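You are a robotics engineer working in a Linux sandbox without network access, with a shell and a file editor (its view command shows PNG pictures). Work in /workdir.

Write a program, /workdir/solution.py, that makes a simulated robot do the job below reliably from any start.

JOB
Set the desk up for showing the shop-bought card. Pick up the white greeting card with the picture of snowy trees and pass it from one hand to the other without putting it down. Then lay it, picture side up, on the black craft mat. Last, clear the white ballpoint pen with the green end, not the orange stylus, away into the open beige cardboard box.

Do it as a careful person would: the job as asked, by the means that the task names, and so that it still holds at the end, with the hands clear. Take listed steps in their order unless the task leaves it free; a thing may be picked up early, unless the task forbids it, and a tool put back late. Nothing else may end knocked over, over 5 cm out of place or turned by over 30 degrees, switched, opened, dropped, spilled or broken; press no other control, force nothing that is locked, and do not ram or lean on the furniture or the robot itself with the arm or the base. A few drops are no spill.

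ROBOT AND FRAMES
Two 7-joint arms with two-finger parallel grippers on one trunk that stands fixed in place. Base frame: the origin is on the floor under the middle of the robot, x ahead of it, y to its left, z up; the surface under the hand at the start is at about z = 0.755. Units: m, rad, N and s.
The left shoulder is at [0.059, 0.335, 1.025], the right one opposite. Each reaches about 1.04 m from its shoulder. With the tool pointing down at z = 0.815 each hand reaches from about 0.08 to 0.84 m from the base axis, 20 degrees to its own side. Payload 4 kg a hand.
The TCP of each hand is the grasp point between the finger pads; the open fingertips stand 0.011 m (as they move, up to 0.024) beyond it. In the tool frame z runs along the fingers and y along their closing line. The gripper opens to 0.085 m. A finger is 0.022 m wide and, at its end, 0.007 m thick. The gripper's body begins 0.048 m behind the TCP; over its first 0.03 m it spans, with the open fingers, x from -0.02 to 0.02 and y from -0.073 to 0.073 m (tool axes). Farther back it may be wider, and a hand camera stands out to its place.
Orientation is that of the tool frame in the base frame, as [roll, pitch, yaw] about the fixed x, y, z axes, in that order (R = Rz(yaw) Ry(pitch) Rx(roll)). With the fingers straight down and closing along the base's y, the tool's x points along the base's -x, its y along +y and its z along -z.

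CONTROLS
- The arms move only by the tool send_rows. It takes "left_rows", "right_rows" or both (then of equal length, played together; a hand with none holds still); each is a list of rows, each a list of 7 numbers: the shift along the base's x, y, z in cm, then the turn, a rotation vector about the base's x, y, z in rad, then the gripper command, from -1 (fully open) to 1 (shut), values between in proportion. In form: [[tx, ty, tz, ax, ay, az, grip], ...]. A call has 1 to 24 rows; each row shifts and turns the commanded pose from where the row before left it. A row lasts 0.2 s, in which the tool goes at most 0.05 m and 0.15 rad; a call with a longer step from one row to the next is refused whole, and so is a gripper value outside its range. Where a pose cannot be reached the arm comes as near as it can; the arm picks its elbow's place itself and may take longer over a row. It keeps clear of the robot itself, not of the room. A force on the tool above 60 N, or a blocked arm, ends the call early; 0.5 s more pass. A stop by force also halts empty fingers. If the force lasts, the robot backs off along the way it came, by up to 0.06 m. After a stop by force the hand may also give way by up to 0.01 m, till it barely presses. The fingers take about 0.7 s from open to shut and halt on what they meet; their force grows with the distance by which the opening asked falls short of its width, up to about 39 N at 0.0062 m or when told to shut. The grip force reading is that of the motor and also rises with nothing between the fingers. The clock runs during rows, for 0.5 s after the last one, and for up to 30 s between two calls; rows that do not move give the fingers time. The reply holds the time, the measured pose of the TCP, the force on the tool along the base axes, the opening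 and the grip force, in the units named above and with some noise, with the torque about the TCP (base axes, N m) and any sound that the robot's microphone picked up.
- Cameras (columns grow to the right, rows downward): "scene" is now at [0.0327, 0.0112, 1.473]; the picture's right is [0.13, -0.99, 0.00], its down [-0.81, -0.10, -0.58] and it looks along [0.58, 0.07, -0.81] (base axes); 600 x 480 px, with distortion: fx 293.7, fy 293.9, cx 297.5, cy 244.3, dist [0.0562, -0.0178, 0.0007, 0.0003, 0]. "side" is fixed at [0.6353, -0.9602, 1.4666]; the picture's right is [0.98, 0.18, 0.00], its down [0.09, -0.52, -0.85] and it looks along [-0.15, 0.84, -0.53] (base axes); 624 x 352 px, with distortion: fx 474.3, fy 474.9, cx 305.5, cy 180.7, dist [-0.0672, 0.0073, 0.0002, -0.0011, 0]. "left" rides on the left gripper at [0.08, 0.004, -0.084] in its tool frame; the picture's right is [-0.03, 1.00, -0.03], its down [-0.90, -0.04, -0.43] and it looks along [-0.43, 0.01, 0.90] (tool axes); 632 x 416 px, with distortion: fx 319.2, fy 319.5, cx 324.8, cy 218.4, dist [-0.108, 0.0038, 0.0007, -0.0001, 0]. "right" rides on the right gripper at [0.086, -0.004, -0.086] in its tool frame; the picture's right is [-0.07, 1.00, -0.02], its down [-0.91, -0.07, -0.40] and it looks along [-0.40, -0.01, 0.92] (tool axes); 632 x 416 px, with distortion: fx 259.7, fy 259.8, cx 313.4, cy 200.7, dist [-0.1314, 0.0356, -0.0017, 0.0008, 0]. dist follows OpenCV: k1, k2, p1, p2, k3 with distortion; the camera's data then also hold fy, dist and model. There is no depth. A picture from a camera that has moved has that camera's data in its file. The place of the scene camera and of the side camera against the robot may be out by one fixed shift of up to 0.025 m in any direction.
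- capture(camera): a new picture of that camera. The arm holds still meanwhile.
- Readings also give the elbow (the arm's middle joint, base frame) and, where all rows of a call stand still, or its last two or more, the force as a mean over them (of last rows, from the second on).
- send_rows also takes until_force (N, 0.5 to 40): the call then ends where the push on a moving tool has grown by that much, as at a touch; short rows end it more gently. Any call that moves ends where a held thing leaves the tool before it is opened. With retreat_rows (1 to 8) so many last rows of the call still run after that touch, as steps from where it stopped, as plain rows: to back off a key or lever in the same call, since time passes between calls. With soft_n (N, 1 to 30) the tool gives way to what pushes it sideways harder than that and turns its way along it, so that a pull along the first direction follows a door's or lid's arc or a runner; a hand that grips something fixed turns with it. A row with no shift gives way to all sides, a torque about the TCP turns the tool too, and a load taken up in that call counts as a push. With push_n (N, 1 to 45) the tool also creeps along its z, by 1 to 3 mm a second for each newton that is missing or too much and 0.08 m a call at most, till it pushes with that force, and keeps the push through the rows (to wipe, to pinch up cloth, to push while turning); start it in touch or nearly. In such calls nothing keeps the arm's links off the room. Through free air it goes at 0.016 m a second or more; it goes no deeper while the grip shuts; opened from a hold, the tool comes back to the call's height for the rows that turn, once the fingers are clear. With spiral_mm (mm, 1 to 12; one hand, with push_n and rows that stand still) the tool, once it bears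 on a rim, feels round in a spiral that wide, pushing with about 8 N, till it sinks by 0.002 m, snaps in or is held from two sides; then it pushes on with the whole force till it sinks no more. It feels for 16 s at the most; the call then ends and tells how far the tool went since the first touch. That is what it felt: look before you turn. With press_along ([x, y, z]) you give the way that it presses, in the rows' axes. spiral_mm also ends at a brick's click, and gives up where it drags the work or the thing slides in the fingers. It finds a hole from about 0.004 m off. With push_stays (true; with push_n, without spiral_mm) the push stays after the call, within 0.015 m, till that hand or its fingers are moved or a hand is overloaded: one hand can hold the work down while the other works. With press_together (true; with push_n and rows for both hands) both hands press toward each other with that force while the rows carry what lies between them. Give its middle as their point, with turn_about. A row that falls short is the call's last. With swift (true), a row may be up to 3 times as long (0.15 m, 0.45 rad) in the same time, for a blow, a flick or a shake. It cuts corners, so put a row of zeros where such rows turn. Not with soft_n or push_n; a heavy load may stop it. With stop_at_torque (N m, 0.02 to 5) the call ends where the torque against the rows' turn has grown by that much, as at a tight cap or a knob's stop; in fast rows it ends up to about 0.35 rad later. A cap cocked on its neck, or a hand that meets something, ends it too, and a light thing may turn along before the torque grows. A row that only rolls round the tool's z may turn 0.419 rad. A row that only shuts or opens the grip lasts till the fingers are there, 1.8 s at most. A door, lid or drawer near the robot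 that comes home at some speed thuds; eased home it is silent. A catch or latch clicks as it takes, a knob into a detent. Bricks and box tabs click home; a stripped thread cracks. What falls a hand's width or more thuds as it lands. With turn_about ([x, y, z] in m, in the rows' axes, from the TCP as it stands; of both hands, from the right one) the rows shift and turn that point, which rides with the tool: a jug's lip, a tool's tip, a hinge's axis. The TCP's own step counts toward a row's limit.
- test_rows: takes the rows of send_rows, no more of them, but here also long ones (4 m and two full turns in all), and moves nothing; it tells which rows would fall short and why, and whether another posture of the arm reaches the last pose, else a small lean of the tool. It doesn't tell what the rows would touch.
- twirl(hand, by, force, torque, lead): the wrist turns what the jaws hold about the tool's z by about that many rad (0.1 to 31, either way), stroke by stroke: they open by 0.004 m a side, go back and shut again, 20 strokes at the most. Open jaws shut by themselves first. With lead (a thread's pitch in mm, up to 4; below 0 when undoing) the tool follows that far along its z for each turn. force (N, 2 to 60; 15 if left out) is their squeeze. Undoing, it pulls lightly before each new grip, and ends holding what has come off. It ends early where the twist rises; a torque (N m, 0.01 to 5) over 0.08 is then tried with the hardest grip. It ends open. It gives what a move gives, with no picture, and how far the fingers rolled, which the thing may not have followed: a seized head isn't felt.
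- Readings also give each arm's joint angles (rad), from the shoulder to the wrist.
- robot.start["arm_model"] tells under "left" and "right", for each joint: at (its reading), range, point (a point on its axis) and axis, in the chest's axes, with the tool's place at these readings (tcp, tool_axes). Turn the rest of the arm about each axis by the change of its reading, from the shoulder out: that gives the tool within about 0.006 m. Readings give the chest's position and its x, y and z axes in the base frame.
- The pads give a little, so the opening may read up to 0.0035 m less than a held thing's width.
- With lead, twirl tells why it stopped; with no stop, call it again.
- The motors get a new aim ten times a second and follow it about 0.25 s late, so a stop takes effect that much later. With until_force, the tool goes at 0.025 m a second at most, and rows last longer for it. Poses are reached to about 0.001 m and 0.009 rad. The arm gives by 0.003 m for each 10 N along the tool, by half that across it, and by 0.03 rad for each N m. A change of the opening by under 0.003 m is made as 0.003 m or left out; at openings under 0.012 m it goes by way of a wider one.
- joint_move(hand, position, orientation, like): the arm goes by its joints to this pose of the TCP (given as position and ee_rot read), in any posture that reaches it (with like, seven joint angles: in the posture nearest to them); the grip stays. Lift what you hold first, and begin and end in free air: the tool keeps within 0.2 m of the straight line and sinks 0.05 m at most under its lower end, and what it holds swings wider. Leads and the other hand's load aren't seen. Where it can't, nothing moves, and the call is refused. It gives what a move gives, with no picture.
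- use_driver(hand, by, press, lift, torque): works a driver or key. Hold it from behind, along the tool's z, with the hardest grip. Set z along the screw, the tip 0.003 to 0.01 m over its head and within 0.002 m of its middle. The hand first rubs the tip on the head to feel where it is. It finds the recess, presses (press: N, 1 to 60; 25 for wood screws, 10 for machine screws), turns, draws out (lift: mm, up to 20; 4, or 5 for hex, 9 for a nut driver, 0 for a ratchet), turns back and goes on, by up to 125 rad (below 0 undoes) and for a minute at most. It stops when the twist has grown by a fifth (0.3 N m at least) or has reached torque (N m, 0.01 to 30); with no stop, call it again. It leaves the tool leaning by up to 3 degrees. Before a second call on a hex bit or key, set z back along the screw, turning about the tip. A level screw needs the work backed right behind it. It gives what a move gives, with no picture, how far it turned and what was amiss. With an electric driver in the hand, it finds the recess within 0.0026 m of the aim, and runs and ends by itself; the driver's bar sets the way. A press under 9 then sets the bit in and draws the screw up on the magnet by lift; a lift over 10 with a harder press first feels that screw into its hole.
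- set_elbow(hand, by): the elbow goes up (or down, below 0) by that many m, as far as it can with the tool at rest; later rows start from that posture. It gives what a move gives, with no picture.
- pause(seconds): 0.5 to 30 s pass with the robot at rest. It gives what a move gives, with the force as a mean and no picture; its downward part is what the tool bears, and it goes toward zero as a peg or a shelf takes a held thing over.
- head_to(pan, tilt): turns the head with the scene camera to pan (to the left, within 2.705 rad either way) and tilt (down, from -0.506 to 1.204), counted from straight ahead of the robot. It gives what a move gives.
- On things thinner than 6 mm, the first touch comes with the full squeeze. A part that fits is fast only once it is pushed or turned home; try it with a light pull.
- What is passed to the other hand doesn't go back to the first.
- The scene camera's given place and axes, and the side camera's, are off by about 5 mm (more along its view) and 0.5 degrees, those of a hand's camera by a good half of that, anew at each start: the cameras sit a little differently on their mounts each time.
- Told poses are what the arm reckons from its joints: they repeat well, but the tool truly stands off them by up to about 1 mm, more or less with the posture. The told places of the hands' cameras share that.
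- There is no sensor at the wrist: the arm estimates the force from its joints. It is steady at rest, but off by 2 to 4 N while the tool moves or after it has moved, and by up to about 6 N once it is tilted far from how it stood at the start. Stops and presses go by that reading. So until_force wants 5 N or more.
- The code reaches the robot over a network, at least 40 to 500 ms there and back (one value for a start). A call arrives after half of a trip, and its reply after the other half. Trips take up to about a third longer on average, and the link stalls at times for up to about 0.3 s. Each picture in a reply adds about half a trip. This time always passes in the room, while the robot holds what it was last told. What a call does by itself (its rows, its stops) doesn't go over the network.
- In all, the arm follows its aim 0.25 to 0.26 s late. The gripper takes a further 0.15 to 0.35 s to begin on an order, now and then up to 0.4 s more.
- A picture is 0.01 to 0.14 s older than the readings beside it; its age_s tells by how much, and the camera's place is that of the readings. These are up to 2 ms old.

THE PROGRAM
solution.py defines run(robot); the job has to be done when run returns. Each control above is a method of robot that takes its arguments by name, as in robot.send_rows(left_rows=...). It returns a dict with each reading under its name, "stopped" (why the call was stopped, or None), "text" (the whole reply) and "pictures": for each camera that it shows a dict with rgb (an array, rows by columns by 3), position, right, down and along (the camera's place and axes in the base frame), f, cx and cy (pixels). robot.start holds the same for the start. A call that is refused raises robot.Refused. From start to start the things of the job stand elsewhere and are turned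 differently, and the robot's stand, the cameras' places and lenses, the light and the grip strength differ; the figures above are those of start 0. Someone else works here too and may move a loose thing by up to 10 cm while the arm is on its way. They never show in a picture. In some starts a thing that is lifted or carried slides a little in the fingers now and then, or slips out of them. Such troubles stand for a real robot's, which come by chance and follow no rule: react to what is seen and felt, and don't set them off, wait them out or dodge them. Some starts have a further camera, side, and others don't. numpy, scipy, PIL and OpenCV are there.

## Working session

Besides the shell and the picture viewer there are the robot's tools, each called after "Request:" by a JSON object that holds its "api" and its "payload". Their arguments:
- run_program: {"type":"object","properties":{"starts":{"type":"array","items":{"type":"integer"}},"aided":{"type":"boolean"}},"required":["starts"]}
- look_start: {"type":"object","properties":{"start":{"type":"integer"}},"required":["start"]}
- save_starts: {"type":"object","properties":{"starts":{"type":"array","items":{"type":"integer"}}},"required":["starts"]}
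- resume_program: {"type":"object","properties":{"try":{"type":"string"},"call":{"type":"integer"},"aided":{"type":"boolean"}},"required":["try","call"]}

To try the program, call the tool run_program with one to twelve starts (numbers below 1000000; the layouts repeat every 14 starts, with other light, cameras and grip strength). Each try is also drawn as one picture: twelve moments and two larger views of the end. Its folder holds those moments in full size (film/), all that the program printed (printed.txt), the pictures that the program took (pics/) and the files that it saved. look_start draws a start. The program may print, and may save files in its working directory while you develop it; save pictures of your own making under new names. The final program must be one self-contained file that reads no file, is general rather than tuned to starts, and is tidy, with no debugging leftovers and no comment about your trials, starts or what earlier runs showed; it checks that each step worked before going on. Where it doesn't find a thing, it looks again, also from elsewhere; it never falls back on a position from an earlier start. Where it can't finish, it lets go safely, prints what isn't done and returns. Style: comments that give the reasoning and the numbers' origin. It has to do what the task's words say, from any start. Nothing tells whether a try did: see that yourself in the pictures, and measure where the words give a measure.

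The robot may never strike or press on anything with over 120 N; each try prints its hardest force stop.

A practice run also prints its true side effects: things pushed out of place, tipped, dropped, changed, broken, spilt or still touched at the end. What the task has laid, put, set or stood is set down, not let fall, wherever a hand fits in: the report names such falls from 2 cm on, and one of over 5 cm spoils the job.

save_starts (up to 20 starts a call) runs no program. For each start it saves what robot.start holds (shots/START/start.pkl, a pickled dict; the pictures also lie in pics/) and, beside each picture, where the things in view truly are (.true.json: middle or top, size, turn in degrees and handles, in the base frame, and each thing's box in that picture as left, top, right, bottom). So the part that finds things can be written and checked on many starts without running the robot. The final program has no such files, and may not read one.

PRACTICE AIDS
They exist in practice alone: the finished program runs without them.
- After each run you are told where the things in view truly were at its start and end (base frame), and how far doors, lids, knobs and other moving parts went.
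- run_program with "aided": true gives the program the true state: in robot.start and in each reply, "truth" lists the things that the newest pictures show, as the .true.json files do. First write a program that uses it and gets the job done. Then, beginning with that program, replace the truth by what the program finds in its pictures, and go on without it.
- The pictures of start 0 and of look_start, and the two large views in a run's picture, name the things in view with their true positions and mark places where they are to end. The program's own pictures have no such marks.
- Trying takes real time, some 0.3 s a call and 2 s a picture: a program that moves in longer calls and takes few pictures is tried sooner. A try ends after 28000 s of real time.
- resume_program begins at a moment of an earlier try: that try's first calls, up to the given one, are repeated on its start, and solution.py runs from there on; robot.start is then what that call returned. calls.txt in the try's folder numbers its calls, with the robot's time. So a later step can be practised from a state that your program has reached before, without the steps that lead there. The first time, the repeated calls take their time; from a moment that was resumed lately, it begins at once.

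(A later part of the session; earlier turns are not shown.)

View /workdir/pics/v.png

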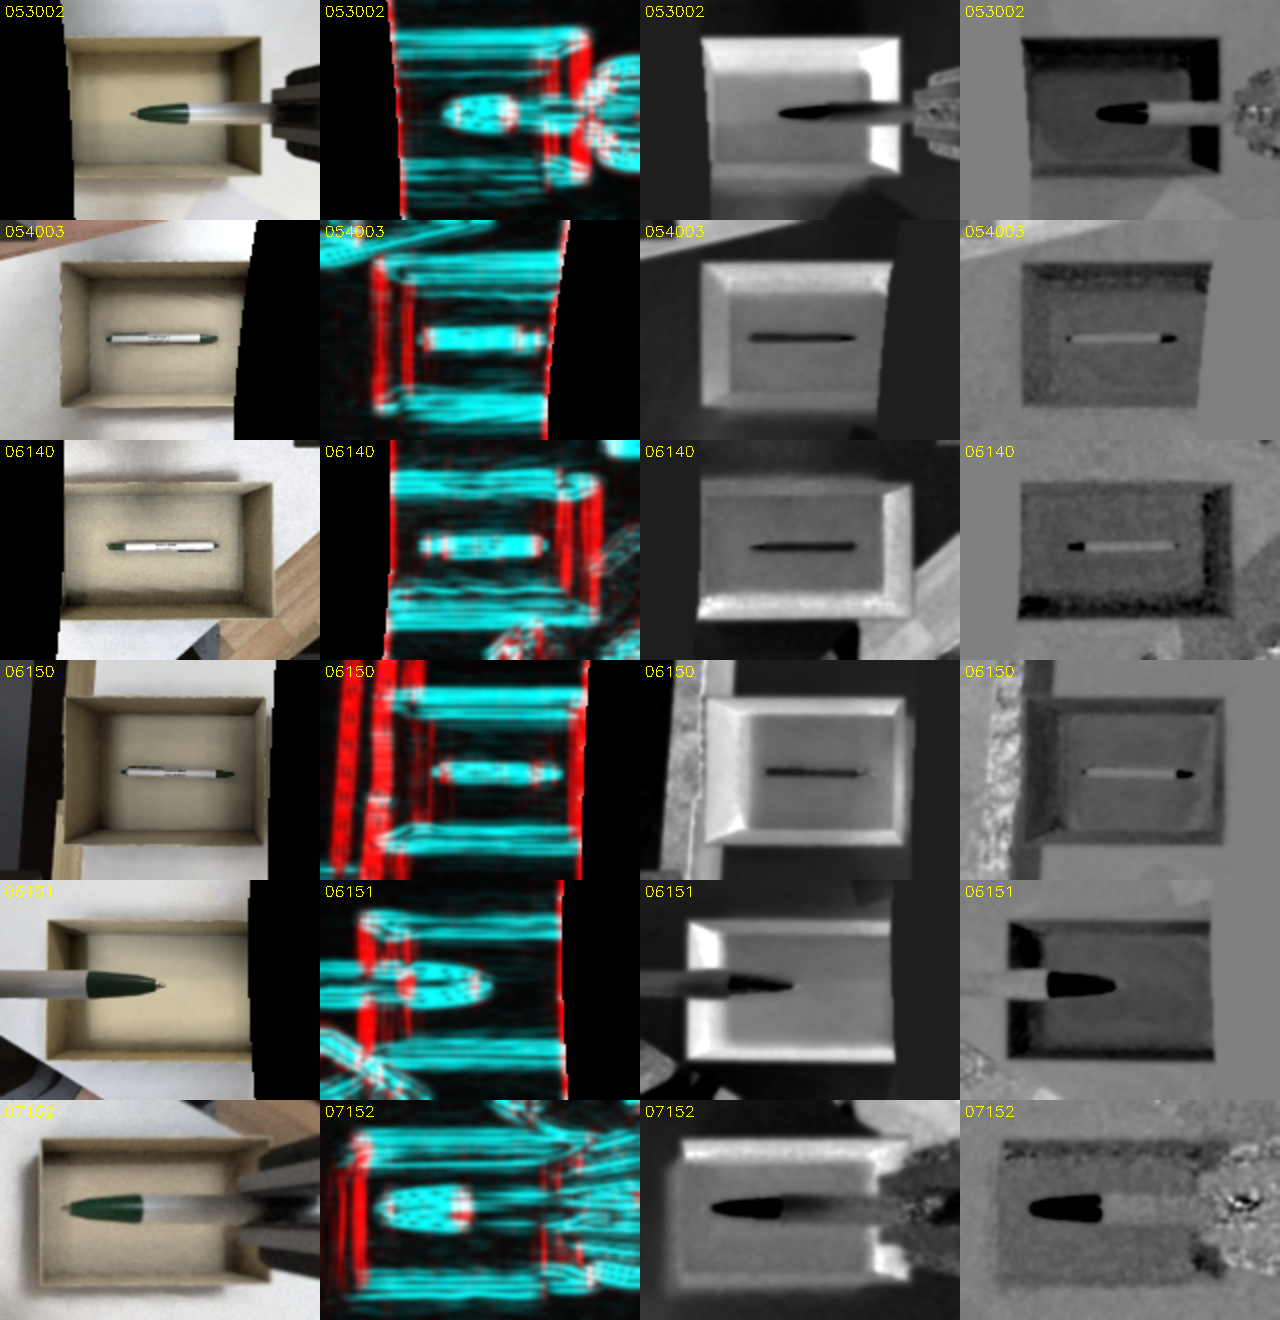

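```bash
cd /workdir/dev && cat p1.py
```

```text
"""Pass the snowy-trees card from hand to hand, lay it on the craft mat, put the pen in the box.

The card is too thin to be taken by its edges, so a level hand pinches it by its faces where it
overhangs its support. The other hand takes the opposite end, stands the free end on the mat and
lets the held end down on its lower finger. The pen is taken from above.

All things are found in pictures resampled on the plane in which they lie, where they have their
true size and shape. Units are m, rad and N; places are in the base frame.
"""
from collections import namedtuple
from contextlib import suppress
from functools import partial

import cv2
import numpy as np
from numpy import radians
from scipy.ndimage import maximum_filter, maximum_filter1d
from scipy.optimize import minimize
from scipy.spatial.transform import Rotation

UP = np.array([0.0, 0.0, 1.0])

# Sizes of the things: a 7 x 5 inch card, an 18 x 12 inch mat, a click pen and a shallow carton.
CARD_LENGTH, CARD_WIDTH = 0.178, 0.127
MAT_LENGTH, MAT_WIDTH, MAT_THICKNESS = 0.457, 0.305, 0.003
PEN_LENGTH, PEN_RADIUS, PEN_CONE = 0.140, 0.0046, 0.053  # the last: from its middle to the cone
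BOX_LENGTH, BOX_WIDTH, BOX_HEIGHT, BOX_FLOOR = 0.215, 0.148, 0.060, 0.004

# The card's picture in cells of 4 mm: branches, two trunks, snow and a line of text. A digit
# tells how much darker than the paper a cell is, in steps of 4 %.
CELL = 0.004
CARD_PICTURE = """
@TPL@
"""
# As log brightness, so that the strength of the light drops out; the first row is the bottom.
PRINT = np.log(1 - 0.04 * np.float32([[int(digit) for digit in row.replace(".", "0")]
                                      for row in CARD_PICTURE.split()[::-1]]))

# A thing's middle and its axes as columns: along its length, across it, and its upward normal.
Place = namedtuple("Place", "centre axes")


# ---------------------------------------------------------------------------------- geometry

def heading(angle):
    return np.array([np.cos(angle), np.sin(angle), 0.0])


def bearing(vector):
    return np.arctan2(vector[1], vector[0])


def turn(axis, angle):
    return Rotation.from_rotvec(np.asarray(axis) * angle).as_matrix()


def distance(a, b):
    return float(np.linalg.norm(np.subtract(a, b)))


def nearest_half_turn(angle, wanted):
    """The one of angle and its opposite that lies nearer to wanted."""
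    return wanted + (angle - wanted + np.pi / 2) % np.pi - np.pi / 2


class View:
    """One picture with its camera."""

    def __init__(self, picture):
        self.eye = np.array(picture["position"], float)
        self.axes = np.array([picture["right"], picture["down"], picture["along"]], float)
        self.focal = picture["f"], picture.get("fy", picture["f"])
        self.middle = picture["cx"], picture["cy"]
        self.distortion = picture.get("dist", np.zeros(5))
        # The white desk fills most of the bright part of any view. Dividing by its colour takes
        # out the camera's exposure and cast: the desk becomes about (1, 1, 1).
        rgb = np.asarray(picture["rgb"], np.float32)
        grey = rgb.mean(2)
        low, high = np.percentile(grey, [80, 97])
        self.rgb = rgb / np.maximum(np.median(rgb[(grey >= low) & (grey <= high)], axis=0), 1)

    def colours(self, points):
        """The colours at a grid of points, and which of the points are in the picture."""
        seen = (points - self.eye) @ self.axes.T
        depth = np.maximum(seen[..., 2], 1e-3)
        x, y = seen[..., 0] / depth, seen[..., 1] / depth
        r2 = x * x + y * y
        k1, k2, p1, p2, k3 = self.distortion
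        radial = 1 + r2 * (k1 + r2 * (k2 + r2 * k3))
        u = self.middle[0] + self.focal[0] * (x * radial + 2 * p1 * x * y + p2 * (r2 + 2 * x * x))
        v = self.middle[1] + self.focal[1] * (y * radial + 2 * p2 * x * y + p1 * (r2 + 2 * y * y))
        # Far off the axis the lens polynomial folds back into the picture.
        unfolded = (r2 < 4) & (1 + r2 * (3 * k1 + r2 * (5 * k2 + r2 * 7 * k3)) > 0.15)
        rows, columns = self.rgb.shape[:2]
        inside = unfolded & (u >= 0) & (v >= 0) & (u <= columns - 1) & (v <= rows - 1)
        u, v = (np.where(inside, w, -9).astype(np.float32) for w in (u, v))
        return cv2.remap(self.rgb, u, v, cv2.INTER_LINEAR), inside

    def onto(self, point, plane):
        """Where the line of sight through point meets the plane of a Place."""
        ray, normal = point - self.eye, plane.axes[:, 2]
        return self.eye + ray * ((plane.centre - self.eye) @ normal) / (ray @ normal)


class Plan:
    """A view resampled round a Place: columns run along its length, rows across it."""

    def __init__(self, view, place, length, width, step):
        along, across = ((np.arange(n) - (n - 1) / 2) * step
                         for n in (round(length / step), round(width / step)))
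        self.points = (place.centre + along[None, :, None] * place.axes[:, 0]
                       + across[:, None, None] * place.axes[:, 1])
        self.rgb, self.inside = view.colours(self.points)
        self.grey = self.rgb.mean(2)


def level(centre, angle=0.0):
    return Place(np.asarray(centre, float), turn(UP, angle))


def peak(score):
    return np.unravel_index(np.argmax(score), score.shape)


def climb(score, stride):
    """The four numbers, starting from zeros, at which score is highest."""
    return minimize(lambda x: -score(x), np.zeros(4), method="Nelder-Mead",
                    options={"initial_simplex": np.vstack([np.zeros(4), stride * np.eye(4)]),
                             "xatol": 0.05, "fatol": 1e-4, "maxfev": 300}).x


def smooth(image, sigma):
    return cv2.GaussianBlur(image, (0, 0), sigma)


def box_mean(image, columns, rows):
    return cv2.blur(np.float32(image), (int(columns) | 1, int(rows) | 1),
                    borderType=cv2.BORDER_CONSTANT)


def disc(diameter):
    return cv2.getStructuringElement(cv2.MORPH_ELLIPSE, (int(diameter) | 1,) * 2)


# ---------------------------------------------------------------------------------- the card

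def card_cells(view, place, columns, rows):
    """Log brightness in the print's cells, and which cells can be card at all.

    The print is nowhere darker than half its paper, and has next to no colour; what is black
    (fingers, mat) or coloured is left out of the comparison.
    """
    plan = Plan(view, place, columns * CELL, rows * CELL, CELL / 2)
    pale = plan.inside & (plan.grey > 0.35) & (np.ptp(plan.rgb, axis=2) < 0.4 * plan.grey)
    pale = cv2.erode(np.uint8(pale), np.ones((3, 3), np.uint8))
    grey, pale = (a.reshape(rows, 2, columns, 2).mean((1, 3), dtype=np.float32)
                  for a in (plan.grey, pale))
    return np.log(grey + 0.01), np.float32(pale == 1)


def detail(image, known, sigma):
    """The image less its local mean (soft shadows), cut off at the print's own contrast."""
    mean = smooth(image * known, sigma) / (smooth(known, sigma) + 1e-6)
    return np.clip(image - mean, -0.3, 0.2) * known


def card_likeness(view, place):
    """Correlation of the card's print with what the view shows at this place."""
    image, known = card_cells(view, place, PRINT.shape[1], PRINT.shape[0])
    if known.mean() < 0.6:
        return 0.0
    a, b = detail(image, known, 2.5), detail(PRINT, known, 2.5)
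    return float((a * b).sum() / np.sqrt((a * a).sum() * (b * b).sum() + 1e-9))


def fit_card(view, guess):
    """Shift, turn and range that match the print best, as (likeness, place)."""
    def varied(x):
        # A unit of each variable moves the card's rim by about 1 mm in the picture.
        centre = guess.centre + guess.axes[:, :2] @ x[:2] * 0.001
        return Place(centre + (centre - view.eye) * x[2] * 0.013,
                     guess.axes @ turn(UP, x[3] * 0.013))

    best = varied(climb(lambda x: card_likeness(view, varied(x)), 2.5))
    return card_likeness(view, best), best


def find_card(view, near, radius):
    """The card, picture side up, parallel to and about in the plane of near; or None.

    Its range comes from its apparent size.
    """
    side = int(np.hypot(*PRINT.shape)) + 3 | 1
    cells = int(2 * radius / CELL) + side | 1
    middle = (np.array(PRINT.shape[::-1]) - 1) / 2
    pattern = detail(PRINT, np.ones_like(PRINT), 6)
    guesses = []
    # The match bears about 3 % of scale and 3 degrees, which gives the steps of the search.
    for scale in (0.94, 1.0, 1.06):
        centre = view.eye + (near.centre - view.eye) * scale
        image = detail(*card_cells(view, Place(centre, near.axes), cells, cells), 6)
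        for degrees in range(0, 360, 6):
            warp = cv2.getRotationMatrix2D(tuple(middle), -degrees, 1)
            warp[:, 2] += side // 2 - middle
            outline = np.float32(cv2.warpAffine(np.ones_like(PRINT), warp, (side, side)) > 0.99)
            turned = cv2.warpAffine(pattern, warp, (side, side)) * outline
            energy = (turned * turned).sum()
            # The added tenth keeps the grain of a blank surface from matching.
            score = cv2.filter2D(image, -1, turned, borderType=cv2.BORDER_CONSTANT) / np.sqrt(
                energy * (np.abs(cv2.filter2D(image * image, -1, outline)) + 0.1 * energy))
            row, column = peak(score)
            offset = near.axes[:, :2] @ (np.array([column, row]) - cells // 2) * CELL
            guesses.append((score[row, column],
                            Place(centre + offset, near.axes @ turn(UP, radians(degrees)))))
    guesses.sort(key=lambda guess: -guess[0])
    likeness, place = max((fit_card(view, guess) for _, guess in guesses[:6]),
                          key=lambda fit: fit[0])
    DEBUG['card'] = likeness
    # The print correlates by 0.8 and more, other things by up to about 0.5.
    return place if likeness > 0.62 else None


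# ----------------------------------------------------------------------------------- the mat

def black_patch(plan, step):
    """Mask of the bare mat in a plan: dark and without colour, its ruling smoothed away."""
    rgb = smooth(plan.rgb, 0.002 / step)
    black = plan.inside & (rgb.mean(2) < 0.4) & (np.ptp(rgb, axis=2) < 0.11)
    # Stains and glints are islands of a few square cm; the things lying on the mat are larger.
    _, labels, stats, _ = cv2.connectedComponentsWithStats(np.uint8(~black))
    return np.uint8(black | (stats[labels, cv2.CC_STAT_AREA] * step ** 2 < 0.0007))


def find_mat(view, near, radius):
    """The black patch whose outline has about the mat's size; or None. Its length runs left."""
    step = 0.004
    plan = Plan(view, near, 2 * radius + MAT_WIDTH, 2 * radius + MAT_WIDTH, step)
    # Closing joins the strips of mat that show between the things on it.
    dark = cv2.morphologyEx(np.uint8(plan.inside & (plan.rgb.min(2) < 0.35)),
                            cv2.MORPH_CLOSE, disc(0.012 / step))
    dark = cv2.morphologyEx(dark, cv2.MORPH_OPEN, disc(0.02 / step))
    count, labels = cv2.connectedComponents(dark)
    black = black_patch(plan, step) > 0
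    best, least = None, 0.25
    for label in range(1, count):
        bare = (labels == label) & black
        if bare.sum() * step ** 2 < 0.25 * MAT_LENGTH * MAT_WIDTH:
            continue
        (x, y), (a, b), degrees = cv2.minAreaRect(np.float32(plan.points[bare][:, :2]))
        misfit = max(abs(max(a, b) / MAT_LENGTH - 1), abs(min(a, b) / MAT_WIDTH - 1))
        if misfit < least:
            angle = nearest_half_turn(radians(degrees if a > b else degrees + 90), np.pi / 2)
            best, least = level([x, y, near.centre[2]], angle), misfit
    DEBUG['mat'] = least
    return best


def find_free_spot(view, near, length, width, least):
    """Where in a rectangle the card has the most bare mat under and round it.

    None unless at least that share of what is under it is bare.
    """
    step = 0.002
    plan = Plan(view, near, length, width, step)
    bare = black_patch(plan, step)
    shares = [box_mean(bare, (CARD_LENGTH + 2 * rim) / step, (CARD_WIDTH + 2 * rim) / step)
              for rim in (0.0, 0.006, 0.012, 0.02)]
    best = peak(np.average(shares, axis=0, weights=[8, 4, 2, 1]))
    DEBUG['spot'] = [round(float(s[best]), 3) for s in shares]; DEBUG['bare'] = bare
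    return Place(plan.points[best], near.axes) if shares[0][best] > least else None


def mat_round_card(view, card):
    """The share of bare mat in a band from 6 to 14 mm outside the card's edges."""
    step = 0.002
    bare = black_patch(Plan(view, card, CARD_LENGTH + 0.028, CARD_WIDTH + 0.028, step), step)
    band = np.ones(bare.shape, bool)
    band[4:-4, 4:-4] = False
    return bare[band].mean()


def mat_stayed(before, after, mat):
    """Whether two views from one pose show the mat and the things on it at one place."""
    plans = [Plan(view, mat, MAT_LENGTH + 0.04, MAT_WIDTH + 0.04, 0.002) for view in (before, after)]
    a, b = (np.clip(smooth(plan.rgb, 1) - smooth(plan.rgb, 3), -0.03, 0.03) for plan in plans)
    # The hand and card cover a third of the mat; once it is shifted, next to nothing matches.
    DEBUG['stayed'] = (a * b).sum() / np.sqrt((a * a).sum() * (b * b).sum())
    return (a * b).sum() > 0.35 * np.sqrt((a * a).sum() * (b * b).sum())


# --------------------------------------------------------------------------- the pen and box

def greenness(plan, sigma):
    rgb = smooth(plan.rgb, sigma)
    return np.maximum(rgb[..., 1] - 0.7 * rgb[..., 0] - 0.3 * rgb[..., 2], 0) / (rgb.mean(2) + 0.2)


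def green_spots(plan, step):
    """The places of the plainest small green spots; green paper is too large."""
    green = greenness(plan, 0.002 / step)
    ring = np.uint8(disc(0.04 / step))
    ring[1:-1, 1:-1] &= 1 - disc(len(ring) - 2)
    alone = green - 3 * cv2.filter2D(green, -1, ring / ring.sum())
    spots = (green == maximum_filter(green, int(0.012 / step) | 1)) & (alone > 0.02)
    return plan.points[spots][np.argsort(-alone[spots])[:25]]


def pen_parts(blur):
    """Soft masks of the pen's parts in a strip of 170 x 30 mm, one column for each part.

    They are the barrel, the cone, the button, the two flanks (shadow) and their halves at the
    button's end (the clip lies on either side), and the ground.
    """
    y, x = np.mgrid[-14:15:2, -84:85:2]
    barrel = (x > -61) & (x < 47) & (abs(y) < 3)
    cone = (x > 47) & (abs(y) < np.minimum((72 - x) / 3.5, 5))
    button = (x > -71) & (x < -61) & (abs(y) < 3)
    flanks = [(x > -61) & (x < end) & (abs(y - side) < 2) for end in (47, -20) for side in (-5, 5)]
    parts = [barrel, cone, button, *flanks, ~(barrel | cone | button)]
    return np.column_stack([smooth(np.float32(part), blur / 0.002).ravel() for part in parts])


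def find_pen(view, near, radius, least=0.6):
    """The white pen with the green cone, in the plane of near; or None.

    Each small green spot is tried as the cone. A pen is there if the strip round it splits into
    a pen's parts, each of one colour, that explain at least the given share of it. The stylus
    has orange bands and no green: it cannot pass.
    """
    blur = 0.0018  # hides the lettering on the barrel
    pixel = distance(view.eye, near.centre) / view.focal[0]
    parts = pen_parts(np.hypot(blur, 0.6 * pixel))
    solver = np.linalg.pinv(parts)

    def likeness(pen, stretch):
        """The share of the strip's variance that the parts explain, if their colours suit."""
        plan = Plan(view, Place(pen.centre, pen.axes * [stretch, 1, 1]), 0.170, 0.030, 0.002)
        # Soft shadows fall on the pen as on the ground beside it; divide them out.
        light = smooth(plan.grey[[0, 1, -2, -1]].mean(0, keepdims=True), 0.006 / 0.002) + 0.05
        strip = smooth(plan.rgb * (light.mean() / light)[..., None], blur / 0.002).reshape(-1, 3)
        colours = solver @ strip
        barrel, cone, button = colours[:3]
        white = barrel.mean() > 0.4 and np.ptp(barrel) < 0.25 * barrel.mean()
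        green = cone.mean() < 0.6 * barrel.mean() and cone[1] > cone[0]
        if not (plan.inside.all() and white and green and button.mean() < 0.88 * barrel.mean()):
            return 0.0
        return 1 - (strip - parts @ colours).var(0).sum() / strip.var(0).sum()

    def fit(cone):
        guess, stretch = max(((level(cone - PEN_CONE * stretch * heading(angle), angle), stretch)
                              for angle in radians(np.arange(0, 360, 2.5))
                              for stretch in (0.97, 1.03)), key=lambda pen: likeness(*pen))

        def varied(x):
            # A unit of each variable moves the pen's ends by about 1 mm.
            return (Place(guess.centre + guess.axes[:, :2] @ x[:2] * 0.001,
                          guess.axes @ turn(UP, x[2] * 0.015)),
                    np.clip(stretch + x[3] * 0.015, 0.9, 1.1))

        best = varied(climb(lambda x: likeness(*varied(x)), 1.5))
        return likeness(*best), best[0]

    step = 0.0015
    fits = [fit(cone) for cone in green_spots(Plan(view, near, 2 * radius, 2 * radius, step), step)]
    DEBUG['pens'] = [(round(float(a), 2), 0, p.centre) for a, p in fits]
    share, pen = max(fits, key=lambda fit: fit[0], default=(0, None))
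    return pen if share > least else None


def sharp_edges(plan, step):
    """How plain (0 to 1) an edge runs across the plan's length, and one along it.

    What is as steep when blurred further is the soft edge of a shadow, and is taken off.
    """
    image = np.sqrt(plan.rgb + 0.05)  # evens out the grain between light and dark
    within = cv2.erode(np.uint8(plan.inside), disc(7))
    edges = []
    for axis, run in ((1, (1, 0.02 / step)), (0, (0.02 / step, 1))):
        slope = box_mean(np.gradient(image, axis=axis), *run)
        steep = np.linalg.norm(smooth(slope, 0.7) - smooth(slope, 2.5), axis=2)
        edges.append(smooth(np.clip(steep / 0.03, 0, 1), 1) * within)
    return edges


def find_box(view, near, radius, step=0.002):
    """The beige box, by the edges of its rim (in the plane of near) and of its floor; or None."""
    def facing_walls(edges, size, axis):
        """The mean of the two walls round each cell, for a size within 8 % of the usual one."""
        halves = range(round(0.46 * size / step), round(0.54 * size / step) + 1)
        return np.max([np.roll(edges, half, axis) + np.roll(edges, -half, axis)
                       - 3 * abs(2 * half * step / size - 1) ** 1.5
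                       for half in halves], axis=0) / 2

    def best_at(centre, angle, reach):
        extent = 2 * reach + 1.2 * BOX_LENGTH
        rim, floor = (Plan(view, level(centre - depth * UP, angle), extent, extent, step)
                      for depth in (0, BOX_HEIGHT - BOX_FLOOR))
        red, green, blue = np.moveaxis(np.log(smooth(rim.rgb, 1) + 0.03), 2, 0)
        # Cardboard lacks blue; most wood lacks green as well.
        beige = (red - blue > 0.08) & (red - green < 1.1 * (green - blue)) & (red > green - 0.05)
        length, width = 0.9 * BOX_LENGTH / step, 0.9 * BOX_WIDTH / step
        filled = np.minimum(box_mean(beige & (red > -1.6), length, width) / 0.6, 1)
        ends, sides = ((2 * upper + lower) / 3
                       for upper, lower in zip(sharp_edges(rim, step), sharp_edges(floor, step)))
        score = (filled * facing_walls(box_mean(ends, 1, width), BOX_LENGTH, 1)
                 * facing_walls(box_mean(sides, length, 1), BOX_WIDTH, 0))
        best = peak(score * (np.linalg.norm(rim.points - centre, axis=2) < reach))
        return score[best], rim.points[best], angle

    _, centre, angle = max((best_at(near.centre, radians(degrees), radius)
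                            for degrees in range(0, 180, 4)), key=lambda fit: fit[0])
    score, centre, angle = max((best_at(centre, angle + radians(degrees), 0.04)
                                for degrees in range(-3, 4)), key=lambda fit: fit[0])
    DEBUG['box'] = score
    return level(centre, angle) if score > 0.05 else None


def find_bare_desk(view, near, radius):
    """The place within radius of near that is farthest from all things and edges; or None."""
    step = 0.004
    plan = Plan(view, near, 2 * radius + 0.3, 2 * radius + 0.3, step)
    grey = smooth(plan.grey, 1)
    bare = (grey > 0.6) & (np.abs(grey - smooth(grey, 0.02 / step)) < 0.08)
    room = cv2.distanceTransform(np.uint8(bare), cv2.DIST_L2, 3) * step
    best = peak(room * (np.linalg.norm(plan.points - near.centre, axis=2) < radius))
    DEBUG['room'] = room[best]; DEBUG['bare'] = bare
    return level(plan.points[best]) if room[best] > PEN_LENGTH / 2 + 0.02 else None
```

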